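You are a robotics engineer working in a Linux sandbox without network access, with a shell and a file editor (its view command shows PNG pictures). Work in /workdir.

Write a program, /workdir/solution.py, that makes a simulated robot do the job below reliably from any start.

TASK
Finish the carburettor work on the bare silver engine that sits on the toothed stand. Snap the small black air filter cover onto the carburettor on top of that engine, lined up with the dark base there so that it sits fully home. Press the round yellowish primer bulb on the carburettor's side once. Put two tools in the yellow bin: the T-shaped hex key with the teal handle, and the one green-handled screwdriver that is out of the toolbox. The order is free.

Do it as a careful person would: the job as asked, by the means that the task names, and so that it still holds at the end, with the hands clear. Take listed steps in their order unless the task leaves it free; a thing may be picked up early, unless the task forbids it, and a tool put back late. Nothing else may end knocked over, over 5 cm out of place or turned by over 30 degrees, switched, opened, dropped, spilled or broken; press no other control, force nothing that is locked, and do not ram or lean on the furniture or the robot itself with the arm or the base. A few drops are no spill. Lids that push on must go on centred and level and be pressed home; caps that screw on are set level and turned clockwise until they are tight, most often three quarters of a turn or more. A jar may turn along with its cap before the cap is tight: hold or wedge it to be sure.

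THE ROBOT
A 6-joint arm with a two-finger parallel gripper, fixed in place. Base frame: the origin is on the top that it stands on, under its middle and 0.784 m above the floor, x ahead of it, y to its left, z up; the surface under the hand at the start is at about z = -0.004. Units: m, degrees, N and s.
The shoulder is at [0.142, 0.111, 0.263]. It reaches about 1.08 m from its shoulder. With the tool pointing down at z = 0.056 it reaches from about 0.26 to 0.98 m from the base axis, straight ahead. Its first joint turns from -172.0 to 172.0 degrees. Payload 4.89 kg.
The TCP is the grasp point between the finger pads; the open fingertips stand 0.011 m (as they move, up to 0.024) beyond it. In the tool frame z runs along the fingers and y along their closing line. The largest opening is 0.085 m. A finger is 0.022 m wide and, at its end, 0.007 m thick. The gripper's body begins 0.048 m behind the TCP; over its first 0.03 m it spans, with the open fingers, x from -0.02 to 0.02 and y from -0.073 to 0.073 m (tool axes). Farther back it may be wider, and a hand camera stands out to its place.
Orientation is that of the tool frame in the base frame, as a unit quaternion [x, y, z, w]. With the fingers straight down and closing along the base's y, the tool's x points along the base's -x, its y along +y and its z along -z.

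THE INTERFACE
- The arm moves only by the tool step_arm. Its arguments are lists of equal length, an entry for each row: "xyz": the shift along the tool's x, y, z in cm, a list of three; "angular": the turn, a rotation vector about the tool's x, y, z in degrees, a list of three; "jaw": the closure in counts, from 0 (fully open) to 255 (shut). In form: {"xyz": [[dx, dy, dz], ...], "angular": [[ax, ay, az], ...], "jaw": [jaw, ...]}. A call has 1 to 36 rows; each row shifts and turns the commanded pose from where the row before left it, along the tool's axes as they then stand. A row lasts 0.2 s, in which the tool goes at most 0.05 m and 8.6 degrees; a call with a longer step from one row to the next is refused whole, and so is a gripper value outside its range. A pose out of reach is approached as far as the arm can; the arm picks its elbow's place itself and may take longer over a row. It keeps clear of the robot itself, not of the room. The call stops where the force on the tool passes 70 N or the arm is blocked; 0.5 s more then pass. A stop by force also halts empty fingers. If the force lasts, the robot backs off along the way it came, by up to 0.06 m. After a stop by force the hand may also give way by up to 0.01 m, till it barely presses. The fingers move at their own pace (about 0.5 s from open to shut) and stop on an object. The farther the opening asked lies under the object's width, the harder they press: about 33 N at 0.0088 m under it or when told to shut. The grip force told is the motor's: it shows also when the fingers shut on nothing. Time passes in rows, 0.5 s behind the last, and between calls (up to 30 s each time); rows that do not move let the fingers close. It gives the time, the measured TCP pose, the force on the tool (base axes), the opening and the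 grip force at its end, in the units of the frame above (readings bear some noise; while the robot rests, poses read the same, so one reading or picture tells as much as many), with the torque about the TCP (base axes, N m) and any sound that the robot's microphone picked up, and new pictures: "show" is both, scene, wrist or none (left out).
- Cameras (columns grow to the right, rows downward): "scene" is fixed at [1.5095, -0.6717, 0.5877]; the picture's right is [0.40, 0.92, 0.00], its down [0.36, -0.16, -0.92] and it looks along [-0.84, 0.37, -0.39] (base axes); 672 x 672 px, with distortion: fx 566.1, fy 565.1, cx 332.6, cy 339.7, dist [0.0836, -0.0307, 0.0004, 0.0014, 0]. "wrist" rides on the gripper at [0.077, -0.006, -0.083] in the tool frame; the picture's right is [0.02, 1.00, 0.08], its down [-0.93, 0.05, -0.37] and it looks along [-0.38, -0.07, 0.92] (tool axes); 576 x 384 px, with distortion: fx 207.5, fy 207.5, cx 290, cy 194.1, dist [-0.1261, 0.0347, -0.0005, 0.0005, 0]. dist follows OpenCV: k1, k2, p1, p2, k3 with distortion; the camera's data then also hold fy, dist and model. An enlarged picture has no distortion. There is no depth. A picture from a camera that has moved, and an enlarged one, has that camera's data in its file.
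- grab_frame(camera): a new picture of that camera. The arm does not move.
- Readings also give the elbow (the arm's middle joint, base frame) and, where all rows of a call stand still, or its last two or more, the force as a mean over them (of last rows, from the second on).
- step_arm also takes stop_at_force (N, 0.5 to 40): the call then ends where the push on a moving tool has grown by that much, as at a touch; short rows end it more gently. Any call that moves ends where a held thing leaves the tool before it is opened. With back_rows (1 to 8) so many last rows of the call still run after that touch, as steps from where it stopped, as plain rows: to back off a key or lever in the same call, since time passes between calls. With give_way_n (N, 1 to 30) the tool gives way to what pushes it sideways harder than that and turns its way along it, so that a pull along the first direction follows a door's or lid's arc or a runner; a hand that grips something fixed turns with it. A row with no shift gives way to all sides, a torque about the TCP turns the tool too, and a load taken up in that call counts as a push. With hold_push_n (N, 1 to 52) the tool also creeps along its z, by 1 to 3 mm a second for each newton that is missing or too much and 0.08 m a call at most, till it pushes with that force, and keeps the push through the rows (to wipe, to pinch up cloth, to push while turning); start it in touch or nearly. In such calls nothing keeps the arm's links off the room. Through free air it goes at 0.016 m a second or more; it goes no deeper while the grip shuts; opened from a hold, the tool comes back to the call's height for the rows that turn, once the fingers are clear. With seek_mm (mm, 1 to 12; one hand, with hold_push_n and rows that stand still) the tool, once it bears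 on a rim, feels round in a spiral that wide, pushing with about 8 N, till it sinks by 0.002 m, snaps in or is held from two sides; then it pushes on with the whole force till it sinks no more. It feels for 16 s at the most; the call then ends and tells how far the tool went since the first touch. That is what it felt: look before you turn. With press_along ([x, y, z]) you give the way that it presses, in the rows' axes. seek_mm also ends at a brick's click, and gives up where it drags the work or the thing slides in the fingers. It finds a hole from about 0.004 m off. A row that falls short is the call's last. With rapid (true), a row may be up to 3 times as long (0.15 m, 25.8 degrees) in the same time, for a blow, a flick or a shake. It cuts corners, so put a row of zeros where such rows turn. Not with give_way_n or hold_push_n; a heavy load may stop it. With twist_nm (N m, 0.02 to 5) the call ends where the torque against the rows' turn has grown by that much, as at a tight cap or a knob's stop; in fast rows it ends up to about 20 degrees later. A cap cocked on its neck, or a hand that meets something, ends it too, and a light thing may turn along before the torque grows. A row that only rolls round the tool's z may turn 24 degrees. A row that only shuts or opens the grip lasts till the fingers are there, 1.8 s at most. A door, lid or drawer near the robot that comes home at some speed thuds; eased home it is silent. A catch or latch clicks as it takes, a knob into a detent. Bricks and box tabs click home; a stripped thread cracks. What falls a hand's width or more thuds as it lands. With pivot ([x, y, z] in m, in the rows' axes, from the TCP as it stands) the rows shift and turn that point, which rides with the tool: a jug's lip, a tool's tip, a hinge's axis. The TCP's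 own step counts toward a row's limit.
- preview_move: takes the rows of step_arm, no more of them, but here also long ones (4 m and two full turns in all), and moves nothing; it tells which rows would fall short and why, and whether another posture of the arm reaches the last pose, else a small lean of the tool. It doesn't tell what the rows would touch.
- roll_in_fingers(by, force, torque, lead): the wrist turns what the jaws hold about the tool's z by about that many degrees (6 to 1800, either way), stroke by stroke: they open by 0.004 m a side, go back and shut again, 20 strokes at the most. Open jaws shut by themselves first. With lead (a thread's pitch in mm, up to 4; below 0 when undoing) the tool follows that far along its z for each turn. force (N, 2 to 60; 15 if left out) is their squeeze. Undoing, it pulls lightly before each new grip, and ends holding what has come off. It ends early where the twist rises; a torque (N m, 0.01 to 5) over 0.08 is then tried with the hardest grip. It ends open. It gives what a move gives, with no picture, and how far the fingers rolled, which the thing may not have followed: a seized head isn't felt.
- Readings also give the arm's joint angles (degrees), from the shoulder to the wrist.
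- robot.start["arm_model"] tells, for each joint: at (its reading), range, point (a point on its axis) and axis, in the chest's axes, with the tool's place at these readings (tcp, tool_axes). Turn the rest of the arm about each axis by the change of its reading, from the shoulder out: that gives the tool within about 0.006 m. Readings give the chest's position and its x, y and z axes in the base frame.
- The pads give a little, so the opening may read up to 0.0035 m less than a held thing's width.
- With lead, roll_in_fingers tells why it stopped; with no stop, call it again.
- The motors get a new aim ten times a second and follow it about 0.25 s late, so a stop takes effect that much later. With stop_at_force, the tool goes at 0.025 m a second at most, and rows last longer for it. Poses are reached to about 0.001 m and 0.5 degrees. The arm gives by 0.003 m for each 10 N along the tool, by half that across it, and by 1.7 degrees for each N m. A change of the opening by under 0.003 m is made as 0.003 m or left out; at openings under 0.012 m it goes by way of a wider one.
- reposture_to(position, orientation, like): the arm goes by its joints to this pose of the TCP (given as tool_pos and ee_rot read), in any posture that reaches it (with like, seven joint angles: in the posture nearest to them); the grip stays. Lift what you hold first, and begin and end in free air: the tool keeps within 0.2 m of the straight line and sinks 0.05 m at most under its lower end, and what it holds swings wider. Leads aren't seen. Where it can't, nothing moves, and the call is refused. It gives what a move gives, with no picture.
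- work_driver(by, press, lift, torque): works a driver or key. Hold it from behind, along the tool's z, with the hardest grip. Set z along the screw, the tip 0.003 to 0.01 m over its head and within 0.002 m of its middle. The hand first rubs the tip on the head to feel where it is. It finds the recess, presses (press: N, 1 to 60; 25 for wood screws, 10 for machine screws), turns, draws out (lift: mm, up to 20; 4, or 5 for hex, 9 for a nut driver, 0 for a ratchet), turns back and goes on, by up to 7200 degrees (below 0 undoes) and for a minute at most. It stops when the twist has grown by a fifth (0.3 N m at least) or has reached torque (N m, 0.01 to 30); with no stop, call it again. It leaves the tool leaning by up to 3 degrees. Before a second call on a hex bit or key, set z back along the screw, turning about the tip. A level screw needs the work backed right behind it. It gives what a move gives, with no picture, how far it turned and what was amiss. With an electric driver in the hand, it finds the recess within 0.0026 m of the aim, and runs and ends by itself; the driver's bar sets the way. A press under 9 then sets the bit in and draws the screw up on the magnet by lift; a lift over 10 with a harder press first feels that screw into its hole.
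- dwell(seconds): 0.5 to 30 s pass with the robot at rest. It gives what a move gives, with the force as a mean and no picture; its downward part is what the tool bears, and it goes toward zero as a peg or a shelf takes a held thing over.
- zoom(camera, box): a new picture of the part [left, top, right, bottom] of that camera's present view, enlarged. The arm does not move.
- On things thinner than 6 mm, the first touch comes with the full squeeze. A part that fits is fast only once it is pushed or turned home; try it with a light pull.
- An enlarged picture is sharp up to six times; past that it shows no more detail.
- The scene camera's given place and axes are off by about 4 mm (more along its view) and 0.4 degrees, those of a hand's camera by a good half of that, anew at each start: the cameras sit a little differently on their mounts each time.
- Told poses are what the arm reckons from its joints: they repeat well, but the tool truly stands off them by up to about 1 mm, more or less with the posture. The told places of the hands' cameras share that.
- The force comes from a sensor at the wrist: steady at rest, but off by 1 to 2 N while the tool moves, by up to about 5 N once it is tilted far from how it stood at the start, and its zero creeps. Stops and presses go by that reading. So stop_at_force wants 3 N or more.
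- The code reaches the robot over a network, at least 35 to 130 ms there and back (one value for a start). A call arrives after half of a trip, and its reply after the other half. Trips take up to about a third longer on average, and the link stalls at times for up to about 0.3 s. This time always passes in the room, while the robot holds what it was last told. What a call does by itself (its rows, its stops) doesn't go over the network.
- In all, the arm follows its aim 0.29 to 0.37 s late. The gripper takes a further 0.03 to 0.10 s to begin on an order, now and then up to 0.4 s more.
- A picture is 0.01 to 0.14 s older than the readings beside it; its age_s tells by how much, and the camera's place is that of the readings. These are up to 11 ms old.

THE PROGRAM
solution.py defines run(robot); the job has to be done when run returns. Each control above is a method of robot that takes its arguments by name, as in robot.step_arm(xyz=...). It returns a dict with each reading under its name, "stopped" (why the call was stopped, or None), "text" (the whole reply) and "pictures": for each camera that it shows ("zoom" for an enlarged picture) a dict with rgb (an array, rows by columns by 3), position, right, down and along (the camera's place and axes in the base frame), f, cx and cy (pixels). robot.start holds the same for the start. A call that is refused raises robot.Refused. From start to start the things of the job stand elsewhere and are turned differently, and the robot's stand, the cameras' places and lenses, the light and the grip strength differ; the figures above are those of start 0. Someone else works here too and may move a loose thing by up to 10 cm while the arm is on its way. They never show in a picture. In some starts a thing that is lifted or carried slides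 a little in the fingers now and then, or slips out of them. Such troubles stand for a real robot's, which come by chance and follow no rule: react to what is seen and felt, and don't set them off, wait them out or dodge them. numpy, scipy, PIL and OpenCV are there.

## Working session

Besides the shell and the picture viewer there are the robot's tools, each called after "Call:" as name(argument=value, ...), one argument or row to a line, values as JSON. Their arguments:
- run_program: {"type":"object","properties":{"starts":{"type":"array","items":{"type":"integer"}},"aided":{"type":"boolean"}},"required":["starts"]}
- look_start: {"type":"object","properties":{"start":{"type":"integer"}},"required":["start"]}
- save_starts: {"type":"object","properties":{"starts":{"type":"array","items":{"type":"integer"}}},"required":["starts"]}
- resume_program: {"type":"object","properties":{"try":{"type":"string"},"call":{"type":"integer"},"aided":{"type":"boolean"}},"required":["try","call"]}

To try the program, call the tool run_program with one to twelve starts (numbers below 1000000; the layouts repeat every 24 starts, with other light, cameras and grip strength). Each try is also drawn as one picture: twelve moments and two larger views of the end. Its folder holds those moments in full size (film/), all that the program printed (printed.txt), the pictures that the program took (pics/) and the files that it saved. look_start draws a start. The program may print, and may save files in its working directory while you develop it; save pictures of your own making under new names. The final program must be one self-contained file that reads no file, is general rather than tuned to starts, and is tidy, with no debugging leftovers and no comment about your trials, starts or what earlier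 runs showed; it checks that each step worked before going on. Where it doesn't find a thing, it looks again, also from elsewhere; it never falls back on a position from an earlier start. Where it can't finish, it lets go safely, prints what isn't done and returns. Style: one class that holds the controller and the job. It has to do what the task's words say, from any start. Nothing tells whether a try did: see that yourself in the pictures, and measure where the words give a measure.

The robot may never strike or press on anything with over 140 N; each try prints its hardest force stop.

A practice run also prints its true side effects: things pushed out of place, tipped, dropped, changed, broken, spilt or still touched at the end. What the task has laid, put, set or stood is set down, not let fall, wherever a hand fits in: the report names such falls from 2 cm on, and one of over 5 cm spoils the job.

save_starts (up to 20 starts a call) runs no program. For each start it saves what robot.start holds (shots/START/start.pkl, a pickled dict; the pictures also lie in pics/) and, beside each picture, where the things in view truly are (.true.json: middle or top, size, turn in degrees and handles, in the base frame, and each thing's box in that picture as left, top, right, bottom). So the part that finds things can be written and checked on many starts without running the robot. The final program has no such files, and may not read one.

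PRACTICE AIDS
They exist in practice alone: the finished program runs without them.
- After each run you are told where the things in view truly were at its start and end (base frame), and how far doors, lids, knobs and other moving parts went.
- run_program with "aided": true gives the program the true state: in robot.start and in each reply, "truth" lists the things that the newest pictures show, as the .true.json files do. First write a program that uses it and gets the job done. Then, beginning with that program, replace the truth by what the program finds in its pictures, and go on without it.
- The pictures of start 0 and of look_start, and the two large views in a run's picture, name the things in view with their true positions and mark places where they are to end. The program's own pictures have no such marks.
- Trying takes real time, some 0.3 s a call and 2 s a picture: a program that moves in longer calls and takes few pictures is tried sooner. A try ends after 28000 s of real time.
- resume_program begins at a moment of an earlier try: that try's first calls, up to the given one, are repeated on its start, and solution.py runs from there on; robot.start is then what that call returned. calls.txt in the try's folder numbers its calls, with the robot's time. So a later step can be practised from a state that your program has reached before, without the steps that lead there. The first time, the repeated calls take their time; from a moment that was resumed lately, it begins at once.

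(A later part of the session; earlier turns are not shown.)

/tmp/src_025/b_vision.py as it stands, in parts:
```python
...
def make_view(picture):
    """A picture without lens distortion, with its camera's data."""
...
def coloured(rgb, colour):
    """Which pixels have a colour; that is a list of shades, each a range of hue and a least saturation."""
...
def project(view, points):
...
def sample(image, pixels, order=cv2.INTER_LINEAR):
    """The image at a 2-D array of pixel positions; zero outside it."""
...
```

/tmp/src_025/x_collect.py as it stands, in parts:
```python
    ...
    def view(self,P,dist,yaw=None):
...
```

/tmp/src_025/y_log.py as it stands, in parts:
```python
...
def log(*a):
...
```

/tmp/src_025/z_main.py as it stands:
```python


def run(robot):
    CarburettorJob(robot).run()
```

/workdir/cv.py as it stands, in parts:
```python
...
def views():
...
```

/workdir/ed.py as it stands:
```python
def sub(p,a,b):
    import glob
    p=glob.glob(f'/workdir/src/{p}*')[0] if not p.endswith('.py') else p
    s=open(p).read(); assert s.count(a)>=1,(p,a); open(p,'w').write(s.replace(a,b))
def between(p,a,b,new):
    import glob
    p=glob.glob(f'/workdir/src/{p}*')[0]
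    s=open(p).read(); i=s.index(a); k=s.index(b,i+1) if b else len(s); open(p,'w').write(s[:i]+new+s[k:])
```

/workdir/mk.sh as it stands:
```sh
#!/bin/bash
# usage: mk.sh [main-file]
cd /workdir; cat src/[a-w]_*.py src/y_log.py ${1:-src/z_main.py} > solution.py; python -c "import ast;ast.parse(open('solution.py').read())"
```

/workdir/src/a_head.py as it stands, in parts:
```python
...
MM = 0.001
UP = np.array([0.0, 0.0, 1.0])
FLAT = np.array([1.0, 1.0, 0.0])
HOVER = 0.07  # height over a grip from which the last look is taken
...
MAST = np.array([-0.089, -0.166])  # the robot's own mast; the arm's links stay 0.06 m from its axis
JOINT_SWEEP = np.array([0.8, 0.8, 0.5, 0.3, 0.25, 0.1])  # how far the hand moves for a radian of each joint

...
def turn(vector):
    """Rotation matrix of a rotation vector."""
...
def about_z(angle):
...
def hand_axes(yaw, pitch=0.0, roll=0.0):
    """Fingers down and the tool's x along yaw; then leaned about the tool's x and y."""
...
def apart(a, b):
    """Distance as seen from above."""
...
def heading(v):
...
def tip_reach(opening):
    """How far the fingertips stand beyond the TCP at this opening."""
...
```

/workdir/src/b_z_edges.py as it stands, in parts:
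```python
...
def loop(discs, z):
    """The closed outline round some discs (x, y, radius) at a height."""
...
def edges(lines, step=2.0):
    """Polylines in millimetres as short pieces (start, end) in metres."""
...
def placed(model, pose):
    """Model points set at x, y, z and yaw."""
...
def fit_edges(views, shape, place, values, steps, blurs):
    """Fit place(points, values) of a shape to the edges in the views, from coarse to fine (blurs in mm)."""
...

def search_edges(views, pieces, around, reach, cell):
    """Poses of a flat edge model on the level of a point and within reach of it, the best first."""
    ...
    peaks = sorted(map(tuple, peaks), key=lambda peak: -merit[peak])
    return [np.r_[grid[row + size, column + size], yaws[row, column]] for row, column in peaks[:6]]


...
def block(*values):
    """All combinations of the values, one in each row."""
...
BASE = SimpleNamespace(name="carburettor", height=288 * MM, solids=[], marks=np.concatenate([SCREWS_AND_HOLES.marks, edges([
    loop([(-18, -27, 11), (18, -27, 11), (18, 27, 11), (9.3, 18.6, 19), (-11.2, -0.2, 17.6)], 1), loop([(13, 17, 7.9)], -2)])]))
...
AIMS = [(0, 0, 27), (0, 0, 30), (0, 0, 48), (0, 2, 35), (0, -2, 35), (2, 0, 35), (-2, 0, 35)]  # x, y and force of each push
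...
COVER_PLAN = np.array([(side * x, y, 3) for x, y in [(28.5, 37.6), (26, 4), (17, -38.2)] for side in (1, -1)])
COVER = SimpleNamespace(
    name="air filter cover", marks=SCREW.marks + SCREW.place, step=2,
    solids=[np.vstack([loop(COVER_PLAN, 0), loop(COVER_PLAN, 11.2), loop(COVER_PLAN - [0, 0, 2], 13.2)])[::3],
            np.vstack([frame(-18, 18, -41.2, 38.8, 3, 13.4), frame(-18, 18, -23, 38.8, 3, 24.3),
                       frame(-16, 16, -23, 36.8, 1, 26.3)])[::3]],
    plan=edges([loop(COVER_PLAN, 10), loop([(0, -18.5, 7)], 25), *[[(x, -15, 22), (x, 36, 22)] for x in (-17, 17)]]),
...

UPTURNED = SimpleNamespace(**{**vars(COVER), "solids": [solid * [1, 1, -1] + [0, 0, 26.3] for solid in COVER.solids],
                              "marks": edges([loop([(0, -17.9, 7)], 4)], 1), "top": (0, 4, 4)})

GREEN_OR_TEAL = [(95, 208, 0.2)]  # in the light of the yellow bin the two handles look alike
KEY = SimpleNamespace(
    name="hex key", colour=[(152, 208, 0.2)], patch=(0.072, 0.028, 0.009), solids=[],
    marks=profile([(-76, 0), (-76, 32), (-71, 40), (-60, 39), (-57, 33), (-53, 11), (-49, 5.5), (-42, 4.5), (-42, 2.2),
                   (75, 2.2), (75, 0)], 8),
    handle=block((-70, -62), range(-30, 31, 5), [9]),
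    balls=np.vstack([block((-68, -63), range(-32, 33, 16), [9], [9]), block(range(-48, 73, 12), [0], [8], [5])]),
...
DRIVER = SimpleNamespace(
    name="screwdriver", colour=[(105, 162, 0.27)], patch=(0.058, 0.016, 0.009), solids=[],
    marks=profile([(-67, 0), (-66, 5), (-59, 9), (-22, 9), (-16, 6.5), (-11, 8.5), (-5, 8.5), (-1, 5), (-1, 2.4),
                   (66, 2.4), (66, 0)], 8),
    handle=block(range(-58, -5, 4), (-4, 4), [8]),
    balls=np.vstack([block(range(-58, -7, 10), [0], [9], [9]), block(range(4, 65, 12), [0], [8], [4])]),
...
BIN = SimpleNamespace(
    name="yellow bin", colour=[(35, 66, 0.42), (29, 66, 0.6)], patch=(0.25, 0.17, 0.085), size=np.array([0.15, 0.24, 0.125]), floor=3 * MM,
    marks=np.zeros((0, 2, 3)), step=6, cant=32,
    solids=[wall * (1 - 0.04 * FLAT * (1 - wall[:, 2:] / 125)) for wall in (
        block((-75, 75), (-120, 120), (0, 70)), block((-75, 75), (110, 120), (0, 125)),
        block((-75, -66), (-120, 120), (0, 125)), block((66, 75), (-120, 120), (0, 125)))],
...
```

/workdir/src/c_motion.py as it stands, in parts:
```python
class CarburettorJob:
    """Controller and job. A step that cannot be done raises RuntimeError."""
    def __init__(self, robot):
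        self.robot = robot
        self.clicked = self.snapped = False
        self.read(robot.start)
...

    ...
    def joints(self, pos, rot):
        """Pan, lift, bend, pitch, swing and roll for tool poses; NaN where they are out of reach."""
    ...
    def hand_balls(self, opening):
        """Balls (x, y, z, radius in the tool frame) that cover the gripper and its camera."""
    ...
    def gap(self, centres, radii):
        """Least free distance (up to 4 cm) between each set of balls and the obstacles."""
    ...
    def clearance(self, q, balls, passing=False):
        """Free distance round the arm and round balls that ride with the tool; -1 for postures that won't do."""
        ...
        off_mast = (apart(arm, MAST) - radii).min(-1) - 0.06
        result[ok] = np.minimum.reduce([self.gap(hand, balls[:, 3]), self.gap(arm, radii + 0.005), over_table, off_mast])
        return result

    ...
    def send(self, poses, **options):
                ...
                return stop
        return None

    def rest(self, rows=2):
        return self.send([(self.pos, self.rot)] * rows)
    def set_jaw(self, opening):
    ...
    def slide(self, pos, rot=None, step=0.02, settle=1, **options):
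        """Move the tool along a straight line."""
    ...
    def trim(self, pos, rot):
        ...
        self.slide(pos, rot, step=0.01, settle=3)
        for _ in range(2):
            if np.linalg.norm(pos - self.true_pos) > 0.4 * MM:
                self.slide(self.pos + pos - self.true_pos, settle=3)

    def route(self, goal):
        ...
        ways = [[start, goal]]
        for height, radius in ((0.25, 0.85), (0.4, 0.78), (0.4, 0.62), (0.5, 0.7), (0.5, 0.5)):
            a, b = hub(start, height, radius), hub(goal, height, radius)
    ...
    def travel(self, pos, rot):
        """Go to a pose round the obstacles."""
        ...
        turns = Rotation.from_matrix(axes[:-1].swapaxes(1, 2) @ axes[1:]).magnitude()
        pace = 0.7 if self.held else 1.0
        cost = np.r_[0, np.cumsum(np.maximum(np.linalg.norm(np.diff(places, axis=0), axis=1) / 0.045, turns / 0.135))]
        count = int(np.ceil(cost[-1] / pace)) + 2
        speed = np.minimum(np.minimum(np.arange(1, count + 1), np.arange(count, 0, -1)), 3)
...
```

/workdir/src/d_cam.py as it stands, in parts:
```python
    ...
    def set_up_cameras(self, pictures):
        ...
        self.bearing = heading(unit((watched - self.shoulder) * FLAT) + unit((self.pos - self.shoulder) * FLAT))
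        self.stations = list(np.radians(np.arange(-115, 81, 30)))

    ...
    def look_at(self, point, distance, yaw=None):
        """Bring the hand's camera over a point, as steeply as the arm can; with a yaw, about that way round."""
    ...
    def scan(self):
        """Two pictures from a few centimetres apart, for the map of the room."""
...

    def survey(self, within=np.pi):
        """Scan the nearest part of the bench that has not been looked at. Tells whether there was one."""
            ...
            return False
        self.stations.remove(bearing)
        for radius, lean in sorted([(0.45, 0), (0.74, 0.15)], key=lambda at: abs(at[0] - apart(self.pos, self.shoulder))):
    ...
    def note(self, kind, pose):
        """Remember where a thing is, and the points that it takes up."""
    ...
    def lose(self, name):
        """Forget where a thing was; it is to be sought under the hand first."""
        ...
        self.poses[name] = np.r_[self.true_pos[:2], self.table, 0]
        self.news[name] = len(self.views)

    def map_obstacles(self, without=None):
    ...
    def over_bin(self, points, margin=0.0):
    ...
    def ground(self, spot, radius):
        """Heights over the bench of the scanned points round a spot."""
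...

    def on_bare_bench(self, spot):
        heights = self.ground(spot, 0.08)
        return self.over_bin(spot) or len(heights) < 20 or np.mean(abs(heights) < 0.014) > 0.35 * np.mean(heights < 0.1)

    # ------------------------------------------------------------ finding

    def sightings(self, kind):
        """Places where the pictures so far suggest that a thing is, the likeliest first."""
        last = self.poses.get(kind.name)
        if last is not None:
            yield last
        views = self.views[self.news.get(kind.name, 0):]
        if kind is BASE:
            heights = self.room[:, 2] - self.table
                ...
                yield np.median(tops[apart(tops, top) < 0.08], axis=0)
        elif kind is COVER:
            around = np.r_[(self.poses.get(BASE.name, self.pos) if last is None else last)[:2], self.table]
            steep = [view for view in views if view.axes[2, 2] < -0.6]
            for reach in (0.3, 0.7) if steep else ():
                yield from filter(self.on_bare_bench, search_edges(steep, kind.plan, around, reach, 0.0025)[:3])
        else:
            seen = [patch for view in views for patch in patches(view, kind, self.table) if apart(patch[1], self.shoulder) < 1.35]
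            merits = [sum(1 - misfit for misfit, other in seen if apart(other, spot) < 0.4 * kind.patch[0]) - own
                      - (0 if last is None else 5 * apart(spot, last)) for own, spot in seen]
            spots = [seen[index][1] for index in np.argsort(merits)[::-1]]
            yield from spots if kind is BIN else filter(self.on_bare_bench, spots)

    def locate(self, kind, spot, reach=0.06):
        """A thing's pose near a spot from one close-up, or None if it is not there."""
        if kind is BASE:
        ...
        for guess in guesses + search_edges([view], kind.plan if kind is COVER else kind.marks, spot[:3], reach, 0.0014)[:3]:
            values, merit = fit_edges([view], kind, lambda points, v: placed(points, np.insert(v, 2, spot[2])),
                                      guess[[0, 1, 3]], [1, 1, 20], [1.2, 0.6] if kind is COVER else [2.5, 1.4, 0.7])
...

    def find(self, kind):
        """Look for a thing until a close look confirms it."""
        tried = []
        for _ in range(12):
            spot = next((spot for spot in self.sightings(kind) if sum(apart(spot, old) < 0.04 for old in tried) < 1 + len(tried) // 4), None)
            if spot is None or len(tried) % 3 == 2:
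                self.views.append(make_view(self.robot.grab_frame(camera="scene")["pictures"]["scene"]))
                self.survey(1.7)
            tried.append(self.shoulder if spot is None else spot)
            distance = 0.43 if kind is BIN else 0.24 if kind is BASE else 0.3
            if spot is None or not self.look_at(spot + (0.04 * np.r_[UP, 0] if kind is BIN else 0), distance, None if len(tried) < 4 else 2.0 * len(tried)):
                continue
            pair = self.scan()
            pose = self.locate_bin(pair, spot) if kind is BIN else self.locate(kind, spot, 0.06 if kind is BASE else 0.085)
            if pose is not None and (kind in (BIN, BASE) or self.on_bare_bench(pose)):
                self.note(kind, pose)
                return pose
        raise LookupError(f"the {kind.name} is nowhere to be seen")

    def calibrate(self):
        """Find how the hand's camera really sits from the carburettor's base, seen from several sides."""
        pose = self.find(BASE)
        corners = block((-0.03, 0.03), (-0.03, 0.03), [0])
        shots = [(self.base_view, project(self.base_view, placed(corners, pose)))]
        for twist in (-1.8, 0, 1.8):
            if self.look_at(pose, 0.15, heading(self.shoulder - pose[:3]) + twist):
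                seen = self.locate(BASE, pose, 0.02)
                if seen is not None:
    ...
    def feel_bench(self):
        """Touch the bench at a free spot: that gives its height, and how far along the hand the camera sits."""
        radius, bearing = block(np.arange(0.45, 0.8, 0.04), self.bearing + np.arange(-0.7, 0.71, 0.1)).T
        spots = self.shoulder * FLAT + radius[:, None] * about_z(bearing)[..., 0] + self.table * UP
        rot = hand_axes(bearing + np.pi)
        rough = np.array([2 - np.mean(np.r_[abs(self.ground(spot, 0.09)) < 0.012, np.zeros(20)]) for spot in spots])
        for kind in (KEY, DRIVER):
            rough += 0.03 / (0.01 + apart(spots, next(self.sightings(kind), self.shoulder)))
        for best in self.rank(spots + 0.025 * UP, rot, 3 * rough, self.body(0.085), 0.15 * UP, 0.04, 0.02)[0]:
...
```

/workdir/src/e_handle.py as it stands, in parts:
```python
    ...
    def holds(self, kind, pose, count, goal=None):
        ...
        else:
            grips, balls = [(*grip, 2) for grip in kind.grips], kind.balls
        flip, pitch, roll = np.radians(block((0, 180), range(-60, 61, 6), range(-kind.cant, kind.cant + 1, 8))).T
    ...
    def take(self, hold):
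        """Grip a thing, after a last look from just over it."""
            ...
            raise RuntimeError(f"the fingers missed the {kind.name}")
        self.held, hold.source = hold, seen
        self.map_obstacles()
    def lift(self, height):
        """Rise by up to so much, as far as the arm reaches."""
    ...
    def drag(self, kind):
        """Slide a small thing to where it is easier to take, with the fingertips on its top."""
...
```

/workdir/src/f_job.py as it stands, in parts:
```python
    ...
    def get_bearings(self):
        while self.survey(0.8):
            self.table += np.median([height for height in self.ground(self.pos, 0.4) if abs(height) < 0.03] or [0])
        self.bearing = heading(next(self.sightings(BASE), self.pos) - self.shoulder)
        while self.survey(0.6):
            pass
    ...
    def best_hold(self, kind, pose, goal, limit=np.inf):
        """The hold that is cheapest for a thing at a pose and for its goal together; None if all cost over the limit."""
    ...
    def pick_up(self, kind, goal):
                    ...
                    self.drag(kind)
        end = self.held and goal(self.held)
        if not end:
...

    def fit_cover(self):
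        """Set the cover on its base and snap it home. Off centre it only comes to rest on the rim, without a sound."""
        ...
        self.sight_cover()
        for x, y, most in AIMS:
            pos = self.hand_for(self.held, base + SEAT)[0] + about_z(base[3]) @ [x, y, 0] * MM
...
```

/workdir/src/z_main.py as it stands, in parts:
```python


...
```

```bash
cd /workdir && cat > t.py <<'E'
from ed import *
between('b_z','UPTURNED =','GREEN_OR_TEAL','''UPTURNED_COVER = SimpleNamespace(solids=[], marks=edges([loop(COVER_PLAN - [0, 0, 1], 26.3), loop([(0, -17.9, 7)], 3)]))

''')
sub('b_z','''def search_edges(''','''def fit_lying(view, shape, guess, blurs):
    """The pose of a shape on the level of a guess, and its merit."""
    values, merit = fit_edges([view], shape, lambda points, v: placed(points, np.insert(v, 2, guess[2])),
                              guess[[0, 1, 3]], [1, 1, 20], blurs)
    return np.insert(values, 2, guess[2]), merit


def search_edges(''')
sub('b_z','for row, column in peaks[:6]]','for row, column in peaks[:8]]')
between('d_','''            values, merit = fit_edges([view], kind''','''        return None

    def locate_bin''','''            if kind is COVER:
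                pose, merit = fit_lying(view, COVER, guess, [1.2, 0.6])
                upturned, rim = fit_lying(view, UPTURNED_COVER, guess, [2.5, 1.2, 0.6])
                self.upturned = rim > max(merit + 0.11, 1.1)
                log(kind.name, pose, merit, rim)
                if self.upturned or merit > 0.85:
                    return upturned if self.upturned else pose
            else:
                pose, merit = fit_lying(view, kind, guess, [2.5, 1.4, 0.7])
                handle = sample(view.rgb, project(view, placed(kind.handle * MM, pose))[None])
                log(kind.name, pose, merit)
                if merit > 0.6 and coloured(handle, GREEN_OR_TEAL if self.over_bin(pose) else kind.colour).mean() > 0.35:
                    return pose
''')
sub('c_','self.clicked = self.snapped = False','self.clicked = self.snapped = self.upturned = False')
sub('c_','''        result[ok] = np.minimum.reduce([self.gap(hand, balls[:, 3]), self.gap(arm, radii + 0.005), over_table, off_mast])''',
'''        off_column = (apart(hand, self.shoulder) - balls[:, 3]).min(-1) - 0.1
        result[ok] = np.min([self.gap(hand, balls[:, 3]), self.gap(arm, radii + 0.005), over_table, off_mast, off_column], axis=0)''')
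sub('c_','((0.25, 0.85), (0.4, 0.78),','((0.25, 0.85), (0.35, 0.82), (0.4, 0.78),')
sub('c_','''        pace = 0.7 if self.held else 1.0
''','')
sub('c_','np.ceil(cost[-1] / pace)','np.ceil(cost[-1])')
sub('a_','JOINT_SWEEP =','''STATIONS = np.radians(np.arange(-115, 81, 30))  # bearings at which the bench is scanned
JOINT_SWEEP =''')
sub('d_','list(np.radians(np.arange(-115, 81, 30)))','list(STATIONS)')
between('d_','    def survey(','        self.stations.remove','''    def survey(self, around, within):
        """Scan the part of the bench nearest to a bearing that is still to be looked at. Tells whether there was one."""
        bearing = min(self.stations, key=lambda angle: abs(angle - around), default=np.inf)
        if abs(bearing - around) > within:
            return False
''')
sub('f_','self.survey(0.8)','self.survey(self.bearing, 0.8)')
sub('f_','self.survey(0.6)','self.survey(self.bearing, 0.6)')
sub('d_','''        self.news[name] = len(self.views)
''','''        self.news[name], self.stations = len(self.views), list(STATIONS)
''')
between('d_','    def on_bare_bench','    # ----','''    def on_bare_bench(self, spot):
        heights = self.ground(spot, 0.08)
        bare = len(heights) < 20 or np.mean(abs(heights) < 0.014) > 0.35 * np.mean(heights < 0.1)
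        return self.over_bin(spot) or bare and apart(spot, self.shoulder) > 0.22

    def open_spots(self):
        """Poses on the bench within easy reach, headed away from the robot, and how cluttered each looks."""
        radius, bearing = block(np.arange(0.45, 0.8, 0.04), self.bearing + np.arange(-0.7, 0.71, 0.1)).T
        spots = self.shoulder * FLAT + radius[:, None] * about_z(bearing)[..., 0] + self.table * UP
        flat = [np.mean(np.r_[abs(self.ground(spot, 0.09)) < 0.012, np.zeros(20)]) for spot in spots]
        return np.c_[spots, bearing], 1 - np.array(flat)

''')
sub('d_','''search_edges(steep, kind.plan, around, reach, 0.0025)[:3])''','''search_edges(steep, kind.plan, around, reach, 0.0025)[:count])''')
sub('d_','for reach in (0.3, 0.7) if steep else ():','for reach, count in ((0.3, 2), (0.7, 8)) if steep else ():')
between('d_','    def find(','    def calibrate','''    def find(self, kind):
        """Look for a thing until a close look confirms it."""
        tried = []
        distance, height = (0.43, 0.04) if kind is BIN else (0.24, 0) if kind is BASE else (0.3, 0)
        around = heading(self.poses[kind.name][:3] - self.shoulder) if kind.name in self.poses else self.bearing
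        for count in range(14):
            if count == 1 and kind.name in self.known:  # it may have been moved, so the older pictures are of no use
                self.news[kind.name], self.stations = len(self.views) - 1, list(STATIONS)
            if count % 3 == 2:
                self.views.append(make_view(self.robot.grab_frame(camera="scene")["pictures"]["scene"]))
                self.survey(around, 1.7)
            for spot in self.sightings(kind):
                if sum(apart(spot, old) < 0.04 for old in tried) <= count // 5:
                    break
            else:
                self.survey(around, 1.7)
                continue
            tried.append(spot)
            if self.look_at(spot[:3] + height * UP, distance, None if count < 5 else 2.0 * count):
                pair = self.scan()
                pose = self.locate_bin(pair, spot) if kind is BIN else self.locate(kind, spot, 0.06 if kind is BASE else 0.085)
                if pose is not None and (kind in (BIN, BASE) or self.on_bare_bench(pose)):
                    self.note(kind, pose)
                    return pose
        raise LookupError(f"the {kind.name} is nowhere to be seen")

''')
between('d_','''        radius, bearing = block(np.arange(0.45, 0.8, 0.04), self.bearing + np.arange(-0.7, 0.71, 0.1)).T
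        spots = self.shoulder * FLAT + radius[:, None] * about_z(bearing)[..., 0] + self.table * UP
        rot =''','''        for kind in (KEY, DRIVER):
            rough''','''        spots, rough = self.open_spots()
        spots, rot = spots[:, :3], hand_axes(spots[:, 3] + np.pi)
''')
sub('e_','[(*grip, 2) for grip in kind.grips]','[(*grip, 1 if kind is COVER else 2) for grip in kind.grips]')
sub('e_','self.held, hold.source = hold, seen','self.held, hold.source, hold.gripped = hold, seen, self.width')
between('f_','    def fit_cover','        for x, y, most in AIMS','''    def turn_cover_over(self):
        """Bring the upturned cover to open bench and roll it over its wide end there, a quarter turn at a time."""
        spots, rough = self.open_spots()
        first, last = (hand_axes(np.pi / 2, pitch) for pitch in np.radians([55, -35]))
        for lean in (first, hand_axes(np.pi / 2), last):
            rot = about_z(spots[:, 3]) @ lean
            rough -= 20 * self.clearance(self.joints(spots[:, :3] + 0.01 * UP - 0.018 * rot[..., 2], rot), self.hand_balls(0.075))
        place = spots[np.argmin(rough + apart(spots, self.poses[COVER.name]))]
        holds = self.holds(COVER, self.poses[COVER.name], 1, place)
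        if not holds:
            return self.drag(COVER)
        self.take(holds[0])
        self.held.source = place
        self.lift(HOVER)
        self.let_go()
        pose = self.find(COVER)

        def tips_at(height, lean):
            """The tool's pose with the middle of the fingertips at a height."""
            return placed([0, 0.008, height] - tip_reach(0.06) * lean[:, 2], pose), about_z(pose[3]) @ lean

        self.travel(*tips_at(HOVER, first))
        for before, after in ((0.016, 0.032), (0.032, 0.009)):
            if self.slide(*tips_at(before, first), step=0.005, settle=2, stop_at_force=8):
                raise RuntimeError("the fingers met something over the cover")
            self.set_jaw(0)
            self.slide(*tips_at(0.05, first), settle=0)
            self.slide(*tips_at(0.05, last), settle=2)
            self.slide(*tips_at(after, last), step=0.003, settle=2, stop_at_force=4)
            log("quarter", self.width, self.true_pos - tips_at(after, last)[0], self.force)
            self.set_jaw(0.075)
        return self.lift(HOVER)

    def fit_cover(self):
        """Set the cover on its base and snap it home. Off centre it only comes to rest on the rim, without a sound."""
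        base = self.poses[BASE.name]
        seen = self.locate(BASE, base, 0.02) if self.look_at(base, 0.15) else None
        base = self.find(BASE) if seen is None else seen
        self.note(BASE, base)
        pos, rot = self.pick_up(COVER, self.seating)
        self.travel(pos + 0.03 * UP, rot)
        self.sight_cover()
''')
between('f_','        for _ in range(2):\n            if not self.held','        end = self.held and','''        for _ in range(4):
            if self.held:
                break
            pose = self.find(kind)
            if kind is COVER and self.upturned:
                self.turn_cover_over()
            elif hold := self.best_hold(kind, pose, goal):
                self.take(hold)
                self.lift(HOVER)
                if kind is COVER and self.width < hold.gripped - MM:  # it has slid, and its low sides leave little to hold
                    self.let_go()
            else:
                self.drag(kind)
''')
E
python t.py; cat > x2.py <<'E'
@recorded
def run(robot):
    j = CarburettorJob(robot)
    j.attempt(j.get_bearings)
    def drop():
        pos, rot = j.pick_up(COVER, j.seating)
        j.lift(0.1)
        j.slide(j.pos, j.rot @ turn([0, 0.5, 0]))
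        j.opening = 0.085
        j.rest(2)
        j.held = None; j.lose(COVER.name)
    for i in range(3):
        j.attempt(drop)
        j.attempt(lambda: j.find(COVER))
        if j.upturned: break
    j.attempt(j.fit_cover)
E
./mk.sh x2.py
```

```text
(no output)
```

Call:
run_program(
  starts=[1,5,14],
  aided=true,
)

```text
start 1: the program ran to its end; ended at 375 s after 232 calls; force stops 0; side effects: none; picture: runs/029_start1/film.png
truly, at the start (base frame, m): carburettor middle [0.466, -0.179, 0.261], turned 61.0 degrees; primer bulb middle [0.475, -0.137, 0.257], slid to -0.0 (shut 0.0, open 0.006); four millimetre tee hex key middle [0.791, 0.133, 0.0], turned -75.0 degrees; parts bin middle [0.781, -0.439, 0.058], turned -133.0 degrees; short green screwdriver middle [0.853, -0.21, -0.001], turned -3.0 degrees; stop switch wire middle [0.396, -0.251, 0.203]; spark plug boot middle [0.176, -0.59, 0.152], turned 38.0 degrees; ignition lead middle [0.135, -0.572, 0.133]; engine cover middle [0.212, -0.548, 0.094], turned 38.0 degrees; red stop wire middle [0.127, -0.556, 0.117]; choke lever middle [0.498, -0.199, 0.27], turned to 0.0 degrees (shut 0.0, open 40.0); throttle lever middle [0.443, -0.145, 0.257], turned to -0.0 degrees (shut 0.0, open 60.0); intake block middle [0.46, -0.165, 0.232], turned 61.0 degrees; bare engine middle [0.473, -0.185, 0.196], turned 61.0 degrees; spark plug middle [0.401, -0.126, 0.181], turned 61.0 degrees; red engine middle [0.192, -0.554, 0.053], turned 38.0 degrees
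truly, at the end (base frame, m): carburettor middle [0.468, -0.179, 0.261], turned 63.0 degrees; primer bulb middle [0.475, -0.138, 0.257], slid to -0.0 (shut 0.0, open 0.006); four millimetre tee hex key middle [0.791, 0.133, 0.0], turned -75.0 degrees; parts bin middle [0.781, -0.439, 0.058], turned -133.0 degrees; short green screwdriver middle [0.853, -0.21, -0.001], turned -3.0 degrees; air filter cover middle [0.47, -0.185, 0.295], turned -119.0 degrees; choke lever middle [0.5, -0.199, 0.27], turned to 0.0 degrees (shut 0.0, open 40.0); intake block middle [0.46, -0.165, 0.232], turned 61.0 degrees; starter cup middle [0.488, -0.19, 0.193], turned to -0.0 degrees (shut 0.0, open 360.0); bare engine middle [0.473, -0.185, 0.196], turned 61.0 degrees; stop switch wire middle [0.396, -0.251, 0.203]; sprocket engine stand middle [0.47, -0.17, 0.061], turned 96.0 degrees; oily cotton rag middle [0.674, -0.091, 0.005]
truly, parts that move: primer bulb slides from 0 (shut) to 6 (open) mm: -0 at the start, -0 to -0 on the way, -0 at the end; choke lever turns from 0 (shut) to 40 (open) degrees: 0 at the start, 0 to 0 on the way, 0 at the end; throttle lever turns from 0 (shut) to 60 (open) degrees: -0 at the start, -0 to -0 on the way, -0 at the end; starter cup turns from 0 (shut) to 360 (open) degrees: 0 at the start, 0 to 0 on the way, -0 at the end; red pliers handle turns from 0 (shut) to 32 (open) degrees: 0 at the start, 0 to 0 on the way, 0 at the end; teal pliers handle turns from 0 (shut) to 32 (open) degrees: -0 at the start, -0 to -0 on the way, -0 at the end

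start 5: the program ran to its end; ended at 526 s after 307 calls; force stops 0; side effects: none; picture: runs/029_start5/film.png
truly, at the start (base frame, m): carburettor middle [0.693, -0.217, 0.26], turned -85.0 degrees; primer bulb middle [0.708, -0.256, 0.257], slid to -0.0 (shut 0.0, open 0.006); four millimetre tee hex key middle [0.595, -0.734, 0.0], turned -103.0 degrees; parts bin middle [0.297, -0.375, 0.058], turned -170.0 degrees; short green screwdriver middle [0.531, -0.314, -0.001], turned -108.0 degrees
truly, at the end (base frame, m): carburettor middle [0.694, -0.217, 0.26], turned -86.0 degrees; primer bulb middle [0.709, -0.257, 0.257], slid to -0.0 (shut 0.0, open 0.006); four millimetre tee hex key middle [0.595, -0.734, 0.0], turned -103.0 degrees; parts bin middle [0.297, -0.375, 0.058], turned -170.0 degrees; short green screwdriver middle [0.531, -0.314, -0.001], turned -108.0 degrees; air filter cover middle [0.689, -0.213, 0.294], turned 95.0 degrees; choke lever middle [0.656, -0.217, 0.269], turned to 0.0 degrees (shut 0.0, open 40.0); intake block middle [0.706, -0.225, 0.232], turned -86.0 degrees; starter cup middle [0.668, -0.219, 0.193], turned to -0.0 degrees (shut 0.0, open 360.0); bare engine middle [0.684, -0.216, 0.196], turned -85.0 degrees; stop switch wire middle [0.712, -0.119, 0.203]; sprocket engine stand middle [0.695, -0.227, 0.061], turned -50.0 degrees; oily cotton rag middle [0.567, -0.404, 0.005]
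truly, parts that move: primer bulb slides from 0 (shut) to 6 (open) mm: -0 at the start, -0 to -0 on the way, -0 at the end; choke lever turns from 0 (shut) to 40 (open) degrees: 0 at the start, 0 to 0 on the way, 0 at the end; starter cup turns from 0 (shut) to 360 (open) degrees: 0 at the start, 0 to 0 on the way, -0 at the end; throttle lever turns from 0 (shut) to 60 (open) degrees: -0 at the start, -0 to -0 on the way, -0 at the end
Trying again: the fingers met something over the air filter cover.
Trying again: the fingers met something over the air filter cover.
Trying again: the fingers met something over the air filter cover.
Trying again: the fingers met something over the air filter cover.

start 14: the program ran to its end; ended at 281 s after 182 calls; force stops 0; side effects: none; picture: runs/029_start14/film.png
truly, at the start (base frame, m): carburettor middle [0.491, -0.226, 0.26], turned 58.0 degrees; primer bulb middle [0.502, -0.185, 0.257], slid to -0.0 (shut 0.0, open 0.006); four millimetre tee hex key middle [0.674, -0.015, -0.001], turned 54.0 degrees; parts bin middle [0.788, -0.42, 0.051], turned 39.0 degrees; short green screwdriver middle [0.828, -0.158, -0.001], turned 9.0 degrees; right carburettor screw middle [0.479, -0.198, 0.257], turned 58.0 degrees; choke lever middle [0.521, -0.248, 0.269], turned to 0.0 degrees (shut 0.0, open 40.0); left carburettor screw middle [0.491, -0.225, 0.257], turned 58.0 degrees; throttle lever middle [0.47, -0.191, 0.257], turned to -0.0 degrees (shut 0.0, open 60.0); intake block middle [0.485, -0.211, 0.232], turned 58.0 degrees; starter cup middle [0.512, -0.238, 0.193], turned to 0.0 degrees (shut 0.0, open 360.0); bare engine middle [0.497, -0.232, 0.196], turned 58.0 degrees; spark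 plug middle [0.429, -0.168, 0.181], turned 58.0 degrees; stop switch wire middle [0.417, -0.293, 0.203]; sprocket engine stand middle [0.495, -0.217, 0.061], turned 93.0 degrees
truly, at the end (base frame, m): carburettor middle [0.491, -0.226, 0.26], turned 58.0 degrees; primer bulb middle [0.502, -0.185, 0.257], slid to -0.0 (shut 0.0, open 0.006); four millimetre tee hex key middle [0.674, -0.015, -0.001], turned 54.0 degrees; parts bin middle [0.788, -0.42, 0.051], turned 39.0 degrees; short green screwdriver middle [0.828, -0.158, -0.001], turned 9.0 degrees; spark plug middle [0.429, -0.168, 0.181], turned 58.0 degrees; throttle lever middle [0.47, -0.191, 0.257], turned to -0.0 degrees (shut 0.0, open 60.0); stop switch wire middle [0.417, -0.293, 0.203]; intake block middle [0.485, -0.211, 0.232], turned 58.0 degrees; bare engine middle [0.497, -0.232, 0.196], turned 58.0 degrees; left carburettor screw middle [0.491, -0.225, 0.257], turned 58.0 degrees; air filter cover middle [0.398, -0.172, 0.004], turned 76.0 degrees; starter cup middle [0.512, -0.238, 0.193], turned to 0.0 degrees (shut 0.0, open 360.0); sprocket engine stand middle [0.495, -0.217, 0.061], turned 93.0 degrees; choke lever middle [0.521, -0.248, 0.269], turned to 0.0 degrees (shut 0.0, open 40.0); slotted cylinder cover middle [0.289, -0.482, 0.017], turned 76.0 degrees
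truly, parts that move: primer bulb slides from 0 (shut) to 6 (open) mm: -0 at the start, -0 to -0 on the way, -0 at the end; choke lever turns from 0 (shut) to 40 (open) degrees: 0 at the start, 0 to 0 on the way, 0 at the end; throttle lever turns from 0 (shut) to 60 (open) degrees: -0 at the start, -0 to -0 on the way, -0 at the end; starter cup turns from 0 (shut) to 360 (open) degrees: 0 at the start, 0 to 0 on the way, 0 at the end; teal pliers handle turns from 0 (shut) to 32 (open) degrees: -0 at the start, -0 to -0 on the way, -0 at the end; toolbox lid turns from 0 (shut) to 180 (open) degrees: 180 at the start, 180 to 180 on the way, 180 at the end
Trying again: the air filter cover slipped out of the fingers.
Trying again: no way to slide it.
Trying again: no way to slide it.
Trying again: no way to slide it.
Trying again: no way to slide it.
Trying again: no way to slide it.
```

```bash
cd /workdir && python wid.py 029; for s in 1 5 14; do echo == $s; grep -E "plan|!!|quarter|screw|drag" runs/029_start$s/log.txt | head -24| sed 's/np.float64//g; s/array//g' | cut -c1-130; python trk.py $s 0 500 cov | grep -v "in hand" | cut -c1-50| head -12; done
```

```text
029 1  [59.6 8s] [62.8 25s] [60.7 9s] [59.6 10s] [62.3 99s]
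029 14  [59.8 8s] [61.6 OUT@87 z0.40 5s]
029 5  [61.2 8s] [63.2 28s] [59.7 9s] [59.7 11s] [62.3 27s]
== 1
[60] plan air filter cover 1.0983 ((1.0982966680323112), ([-0.    , -0.0002,  0.0207]), ([ 0.    ,  0.1045, -0.9945]))
[140] quarter 0.0607 [ 0.0033 -0.0009  0.0032] [-0.82  0.4   2.92]
[146] quarter 0.0596 [ 0.003  -0.0009  0.0016] [-0.58  0.21 -0.26]
[154] plan air filter cover 0.0 ((0.0), ([-0.    ,  0.008 ,  0.0193]), ([ 0., -0., -1.]))
[168] screw [0.0364 2.2334 0.    ] 1.2222
[178] screw [ 0.0457 -1.9257  0.    ] 0.9591
[191] screw [-0.2319 -0.2898  0.    ] 0.9437
[204] screw [0.1814 0.3934 0.    ] 0.9894
[217] screw [-0.043   0.1643  0.    ] 0.9403
39 cov [0.324, -0.338, 0.005] 97.0 0 [-0.009, 0.01
76 cov [0.14, -0.354, 0.005] 94.0 180 [-0.009, 0.0
131 cov [0.836, -0.013, 0.005] 179.0 180 [-0.009, 
151 cov [0.842, 0.001, 0.005] 179.0 0 [-0.009, 0.0
== 5
[60] plan air filter cover 0.4614 ((0.4613739293794529), ([-0.    ,  0.0061,  0.0212]), ([ 0.    ,  0.2079, -0.9781]))
[159] !! Trying again: the fingers met something over the air filter cover.
[196] !! Trying again: the fingers met something over the air filter cover.
[209] !! Trying again: the fingers met something over the air filter cover.
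[222] !! Trying again: the fingers met something over the air filter cover.
[267] quarter 0.0597 [-0.0011 -0.0015  0.0038] [-0.68  0.58  0.67]
[273] quarter 0.0597 [-0.0007 -0.0014  0.003 ] [-0.53  0.42  0.27]
[281] plan air filter cover 0.0 ((0.0), ([-0.    ,  0.008 ,  0.0193]), ([ 0., -0., -1.]))
[293] screw [-0.0986  2.5816  0.    ] 1.2709
41 cov [0.704, -0.006, 0.004] -52.0 0 [-0.009, 0.0
76 cov [0.783, 0.053, 0.004] 124.0 180 [-0.009, 0.
129 cov [0.783, 0.052, 0.004] 124.0 180 [-0.009, 0
152 cov [0.784, 0.049, 0.004] 124.0 180 [-0.009, 0
188 cov [0.785, 0.048, 0.004] 124.0 180 [-0.009, 0
258 cov [0.581, -0.569, 0.004] 132.0 180 [-0.009, 
278 cov [0.59, -0.561, 0.004] 132.0 0 [-0.009, 0.0
== 14
[51] plan air filter cover 0.911 ((0.9109990616157213), ([ 0.    , -0.0002,  0.0207]), ([-0.    ,  0.1045, -0.9945]))
[87] !! Trying again: the air filter cover slipped out of the fingers.
[150] plan air filter cover inf None
[150] !! Trying again: no way to slide it.
[158] plan air filter cover inf None
[158] !! Trying again: no way to slide it.
[166] plan air filter cover inf None
[166] !! Trying again: no way to slide it.
[174] plan air filter cover inf None
[174] !! Trying again: no way to slide it.
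[182] plan air filter cover inf None
[182] !! Trying again: no way to slide it.
31 cov [0.342, -0.387, 0.004] 87.0 0 [-0.009, 0.01
66 cov [0.421, -0.395, 0.004] -125.0 180 [-0.009, 
91 cov [0.398, -0.172, 0.004] 76.0 0 [-0.009, 0.01
```

```bash
cd /workdir && ls && wc -l src/* && cat mk.sh && cat src/a_head.py src/b_vision.py
```

```text
bins.pkl
cv.py
dev.py
ed.py
explore_lib.py
inhand.py
lay.py
m.py
mk.sh
mont.py
mounts.pkl
mv.py
pics
pl.pkl
pl.py
pl2.pkl
pl3.pkl
rect.py
rel.py
runs
shots
slips.py
solution.py
src
st.py
start0
t.py
t2.py
tr.py
trk.py
v
wid.py
x1.py
x2.py
   63 src/a_head.py
  104 src/b_vision.py
  248 src/b_z_edges.py
  265 src/c_motion.py
  274 src/d_cam.py
  202 src/e_handle.py
  238 src/f_job.py
   60 src/x_collect.py
   36 src/y_log.py
    4 src/z_main.py
 1494 total
#!/bin/bash
# usage: mk.sh [main-file]
cd /workdir; cat src/[a-w]_*.py src/y_log.py ${1:-src/z_main.py} > solution.py; python -c "import ast;ast.parse(open('solution.py').read())"
"""Carburettor job: two tools into the yellow bin, primer bulb pressed, filter cover snapped on."""
from types import SimpleNamespace

import cv2
import numpy as np
from scipy import ndimage
from scipy.optimize import least_squares, minimize
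from scipy.spatial import Delaunay, cKDTree
from scipy.spatial.transform import Rotation

MM = 0.001
UP = np.array([0.0, 0.0, 1.0])
FLAT = np.array([1.0, 1.0, 0.0])
HOVER = 0.07  # height over a grip from which the last look is taken
SNUG = 0.005  # how much the fingers stay open for the last of the way down to a thing
RELEASE = 0.012  # how much the fingers open to let go
MAST = np.array([-0.089, -0.166])  # the robot's own mast; the arm's links stay 0.06 m from its axis
STATIONS = np.radians(np.arange(-115, 81, 30))  # bearings at which the bench is scanned
JOINT_SWEEP = np.array([0.8, 0.8, 0.5, 0.3, 0.25, 0.1])  # how far the hand moves for a radian of each joint


# ---------------------------------------------------------------- geometry

def unit(v):
    return v / np.linalg.norm(v, axis=-1, keepdims=True)


def turn(vector):
    """Rotation matrix of a rotation vector."""
    return Rotation.from_rotvec(vector).as_matrix()


def about_z(angle):
    return turn(np.multiply.outer(angle, UP))


def hand_axes(yaw, pitch=0.0, roll=0.0):
    """Fingers down and the tool's x along yaw; then leaned about the tool's x and y."""
    return about_z(yaw) @ turn(np.multiply.outer(np.pi + roll, [1, 0, 0])) @ turn(np.multiply.outer(pitch, [0, 1, 0]))


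def apart(a, b):
    """Distance as seen from above."""
    return np.hypot(a[..., 0] - b[..., 0], a[..., 1] - b[..., 1])


def heading(v):
    return np.arctan2(v[..., 1], v[..., 0])


def along_line(corners, step):
    """Evenly spaced points on a polyline."""
    corners = np.asarray(corners, float)
    run = np.r_[0, np.cumsum(np.linalg.norm(np.diff(corners, axis=0), axis=1))]
    at = np.linspace(0, run[-1], max(2, int(run[-1] / step) + 1))
    return np.stack([np.interp(at, run, column) for column in corners.T], axis=1)


def tip_reach(opening):
    """How far the fingertips stand beyond the TCP at this opening."""
    return np.interp(opening / MM, [0, 18, 31, 45, 58, 72, 85], [23.4, 23.7, 22.9, 21.2, 18.9, 15, 10.5]) * MM


# ---------------------------------------------------------------- pictures

def make_view(picture):
    """A picture without lens distortion, with its camera's data."""
    rgb = np.ascontiguousarray(picture["rgb"], np.uint8)
    f, centre = picture["f"], np.array([picture["cx"], picture["cy"]])
    if picture.get("dist") is not None:
        lens = np.array([[f, 0, centre[0]], [0, picture.get("fy", f), centre[1]], [0, 0, 1]])
        plain = np.array([[f, 0, centre[0]], [0, f, centre[1]], [0, 0, 1]])
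        rgb = cv2.undistort(rgb, lens, np.array(picture["dist"], float), None, plain)
    axes = np.array([picture["right"], picture["down"], picture["along"]], float).T
    return SimpleNamespace(rgb=rgb, f=f, centre=centre, pos=np.array(picture["position"], float), axes=axes,
                           open=np.ones(rgb.shape[:2], np.uint8))


def remounted(view, mount):
    """The view with its camera shifted by mount[:3] and turned by mount[3:], in its own axes."""
    return SimpleNamespace(**{**vars(view), "pos": view.pos + view.axes @ mount[:3], "axes": view.axes @ turn(mount[3:])})


def coloured(rgb, colour):
    """Which pixels have a colour; that is a list of shades, each a range of hue and a least saturation."""
    hue, saturation, value = cv2.split(cv2.cvtColor(rgb.astype(np.float32), cv2.COLOR_RGB2HSV))
    shades = [(hue > low) & (hue < high) & (saturation > least) for low, high, least in colour]
    return np.any(shades, axis=0) & (saturation * value > 11)


def project(view, points):
    local = (points - view.pos) @ view.axes
    return view.f * local[..., :2] / np.maximum(local[..., 2:], 1e-3) + view.centre


def rays(view, pixels):
    flat = (np.asarray(pixels, float) - view.centre) / view.f
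    return np.concatenate([flat, np.ones_like(flat[..., :1])], -1) @ view.axes.T


def on_level(view, pixels, height):
    """Where the pixels' rays meet a level plane."""
    ray = rays(view, pixels)
    return view.pos + ray * (height - view.pos[2]) / np.minimum(ray[..., 2:], -1e-3)


def sample(image, pixels, order=cv2.INTER_LINEAR):
    """The image at a 2-D array of pixel positions; zero outside it."""
    return cv2.remap(image, np.clip(pixels, -9, 9999).astype(np.float32), None, order)


def stereo(left, right):
    """A depth picture (zero where unknown) from two views a few centimetres apart, with its points."""
    base = right.pos - left.pos
    x = unit(base)
    y = unit(np.cross(left.axes[:, 2], x))
    scan = SimpleNamespace(f=left.f, centre=left.centre, pos=left.pos, axes=np.stack([x, y, np.cross(x, y)], 1))
    rows, columns = np.indices(left.open.shape)
    ray = rays(scan, np.stack([columns, rows], -1))
    seen = [project(view, view.pos + ray) for view in (left, right)]
    images = [np.pad(sample(view.rgb, at), ((0, 0), (80, 0), (0, 0))) for view, at in zip((left, right), seen)]
    matcher = cv2.StereoSGBM_create(0, 80, 5, P1=300, P2=1500, disp12MaxDiff=1, preFilterCap=63, uniquenessRatio=20,
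                                    speckleWindowSize=80, speckleRange=1, mode=cv2.STEREO_SGBM_MODE_HH)
    shift = matcher.compute(*images)[:, 80:] / 16
    free = [sample(view.open, at, cv2.INTER_NEAREST) > 0 for view, at in zip((left, right), seen)]
    good = (shift > 4) & (columns > shift + 2) & free[0] & free[1][rows, np.clip(columns - shift, 0, columns).astype(int)]
    good &= ndimage.maximum_filter(shift, 3) - ndimage.minimum_filter(np.where(good, shift, 99), 3) < 1.5
    scan.depth = np.where(good, left.f * np.linalg.norm(base) / np.maximum(shift, 1), 0).astype(np.float32)
    scan.nearest = ndimage.minimum_filter(np.where(good, scan.depth, 9), 3) % 9
    scan.points = thinned(left.pos + ray[good] * scan.depth[good, None], 0.008, 3)
    scan.noise = 0.008 + 0.07 * ((scan.points - scan.pos) @ scan.axes[:, 2]) ** 2
    return scan


def thinned(points, cell, least=1):
    """The mean point of each cell that holds at least so many points."""
    keys = (np.floor(points / cell).astype(np.int64) + 4096) @ [2 ** 26, 2 ** 13, 1]
    _, index, count = np.unique(keys, return_inverse=True, return_counts=True)
    means = np.stack([np.bincount(index, column) for column in points.T], -1) / count[:, None]
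    return means[count >= least]


def agreed(points, scans):
    """The points that the scans confirm rather than see through; near scans count most."""
    votes = np.zeros(len(points))
    for scan in scans:
        depth = (points - scan.pos) @ scan.axes[:, 2]
        pixels = np.round(project(scan, points)).astype(int)
        within = (depth > 0.1) & (pixels >= 0).all(1) & (pixels < scan.depth.shape[::-1]).all(1)
        column, row = pixels[within].T
        depth = depth[within]
        slack = 0.008 + 0.07 * depth ** 2
        met, passed = abs(scan.depth[row, column] - depth) < slack, scan.nearest[row, column] > depth + 1.5 * slack
        votes[within] += (met - 1.5 * passed) / np.maximum(depth, 0.3) ** 2
    return points[votes > 0]


def standing(scans, table):
    """The points of what stands on the bench, without the specks that wrong matches leave."""
    everything, noise = np.vstack([scan.points for scan in scans]), np.hstack([scan.noise for scan in scans])
    points = agreed(thinned(everything[(everything[:, 2] > table + noise) & (noise < 0.15)], 0.007), scans)
    near = cKDTree(everything[:, :2]).query(points[:, :2], 16)[1]
    raised = np.average(everything[near, 2] > table + 0.01, weights=noise[near] ** -2, axis=1)
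    points = points[(raised > 0.7) | (points[:, 2] > table + 0.05)]
    return points[cKDTree(points).query(points, [12])[0][:, 0] < 0.04]
```

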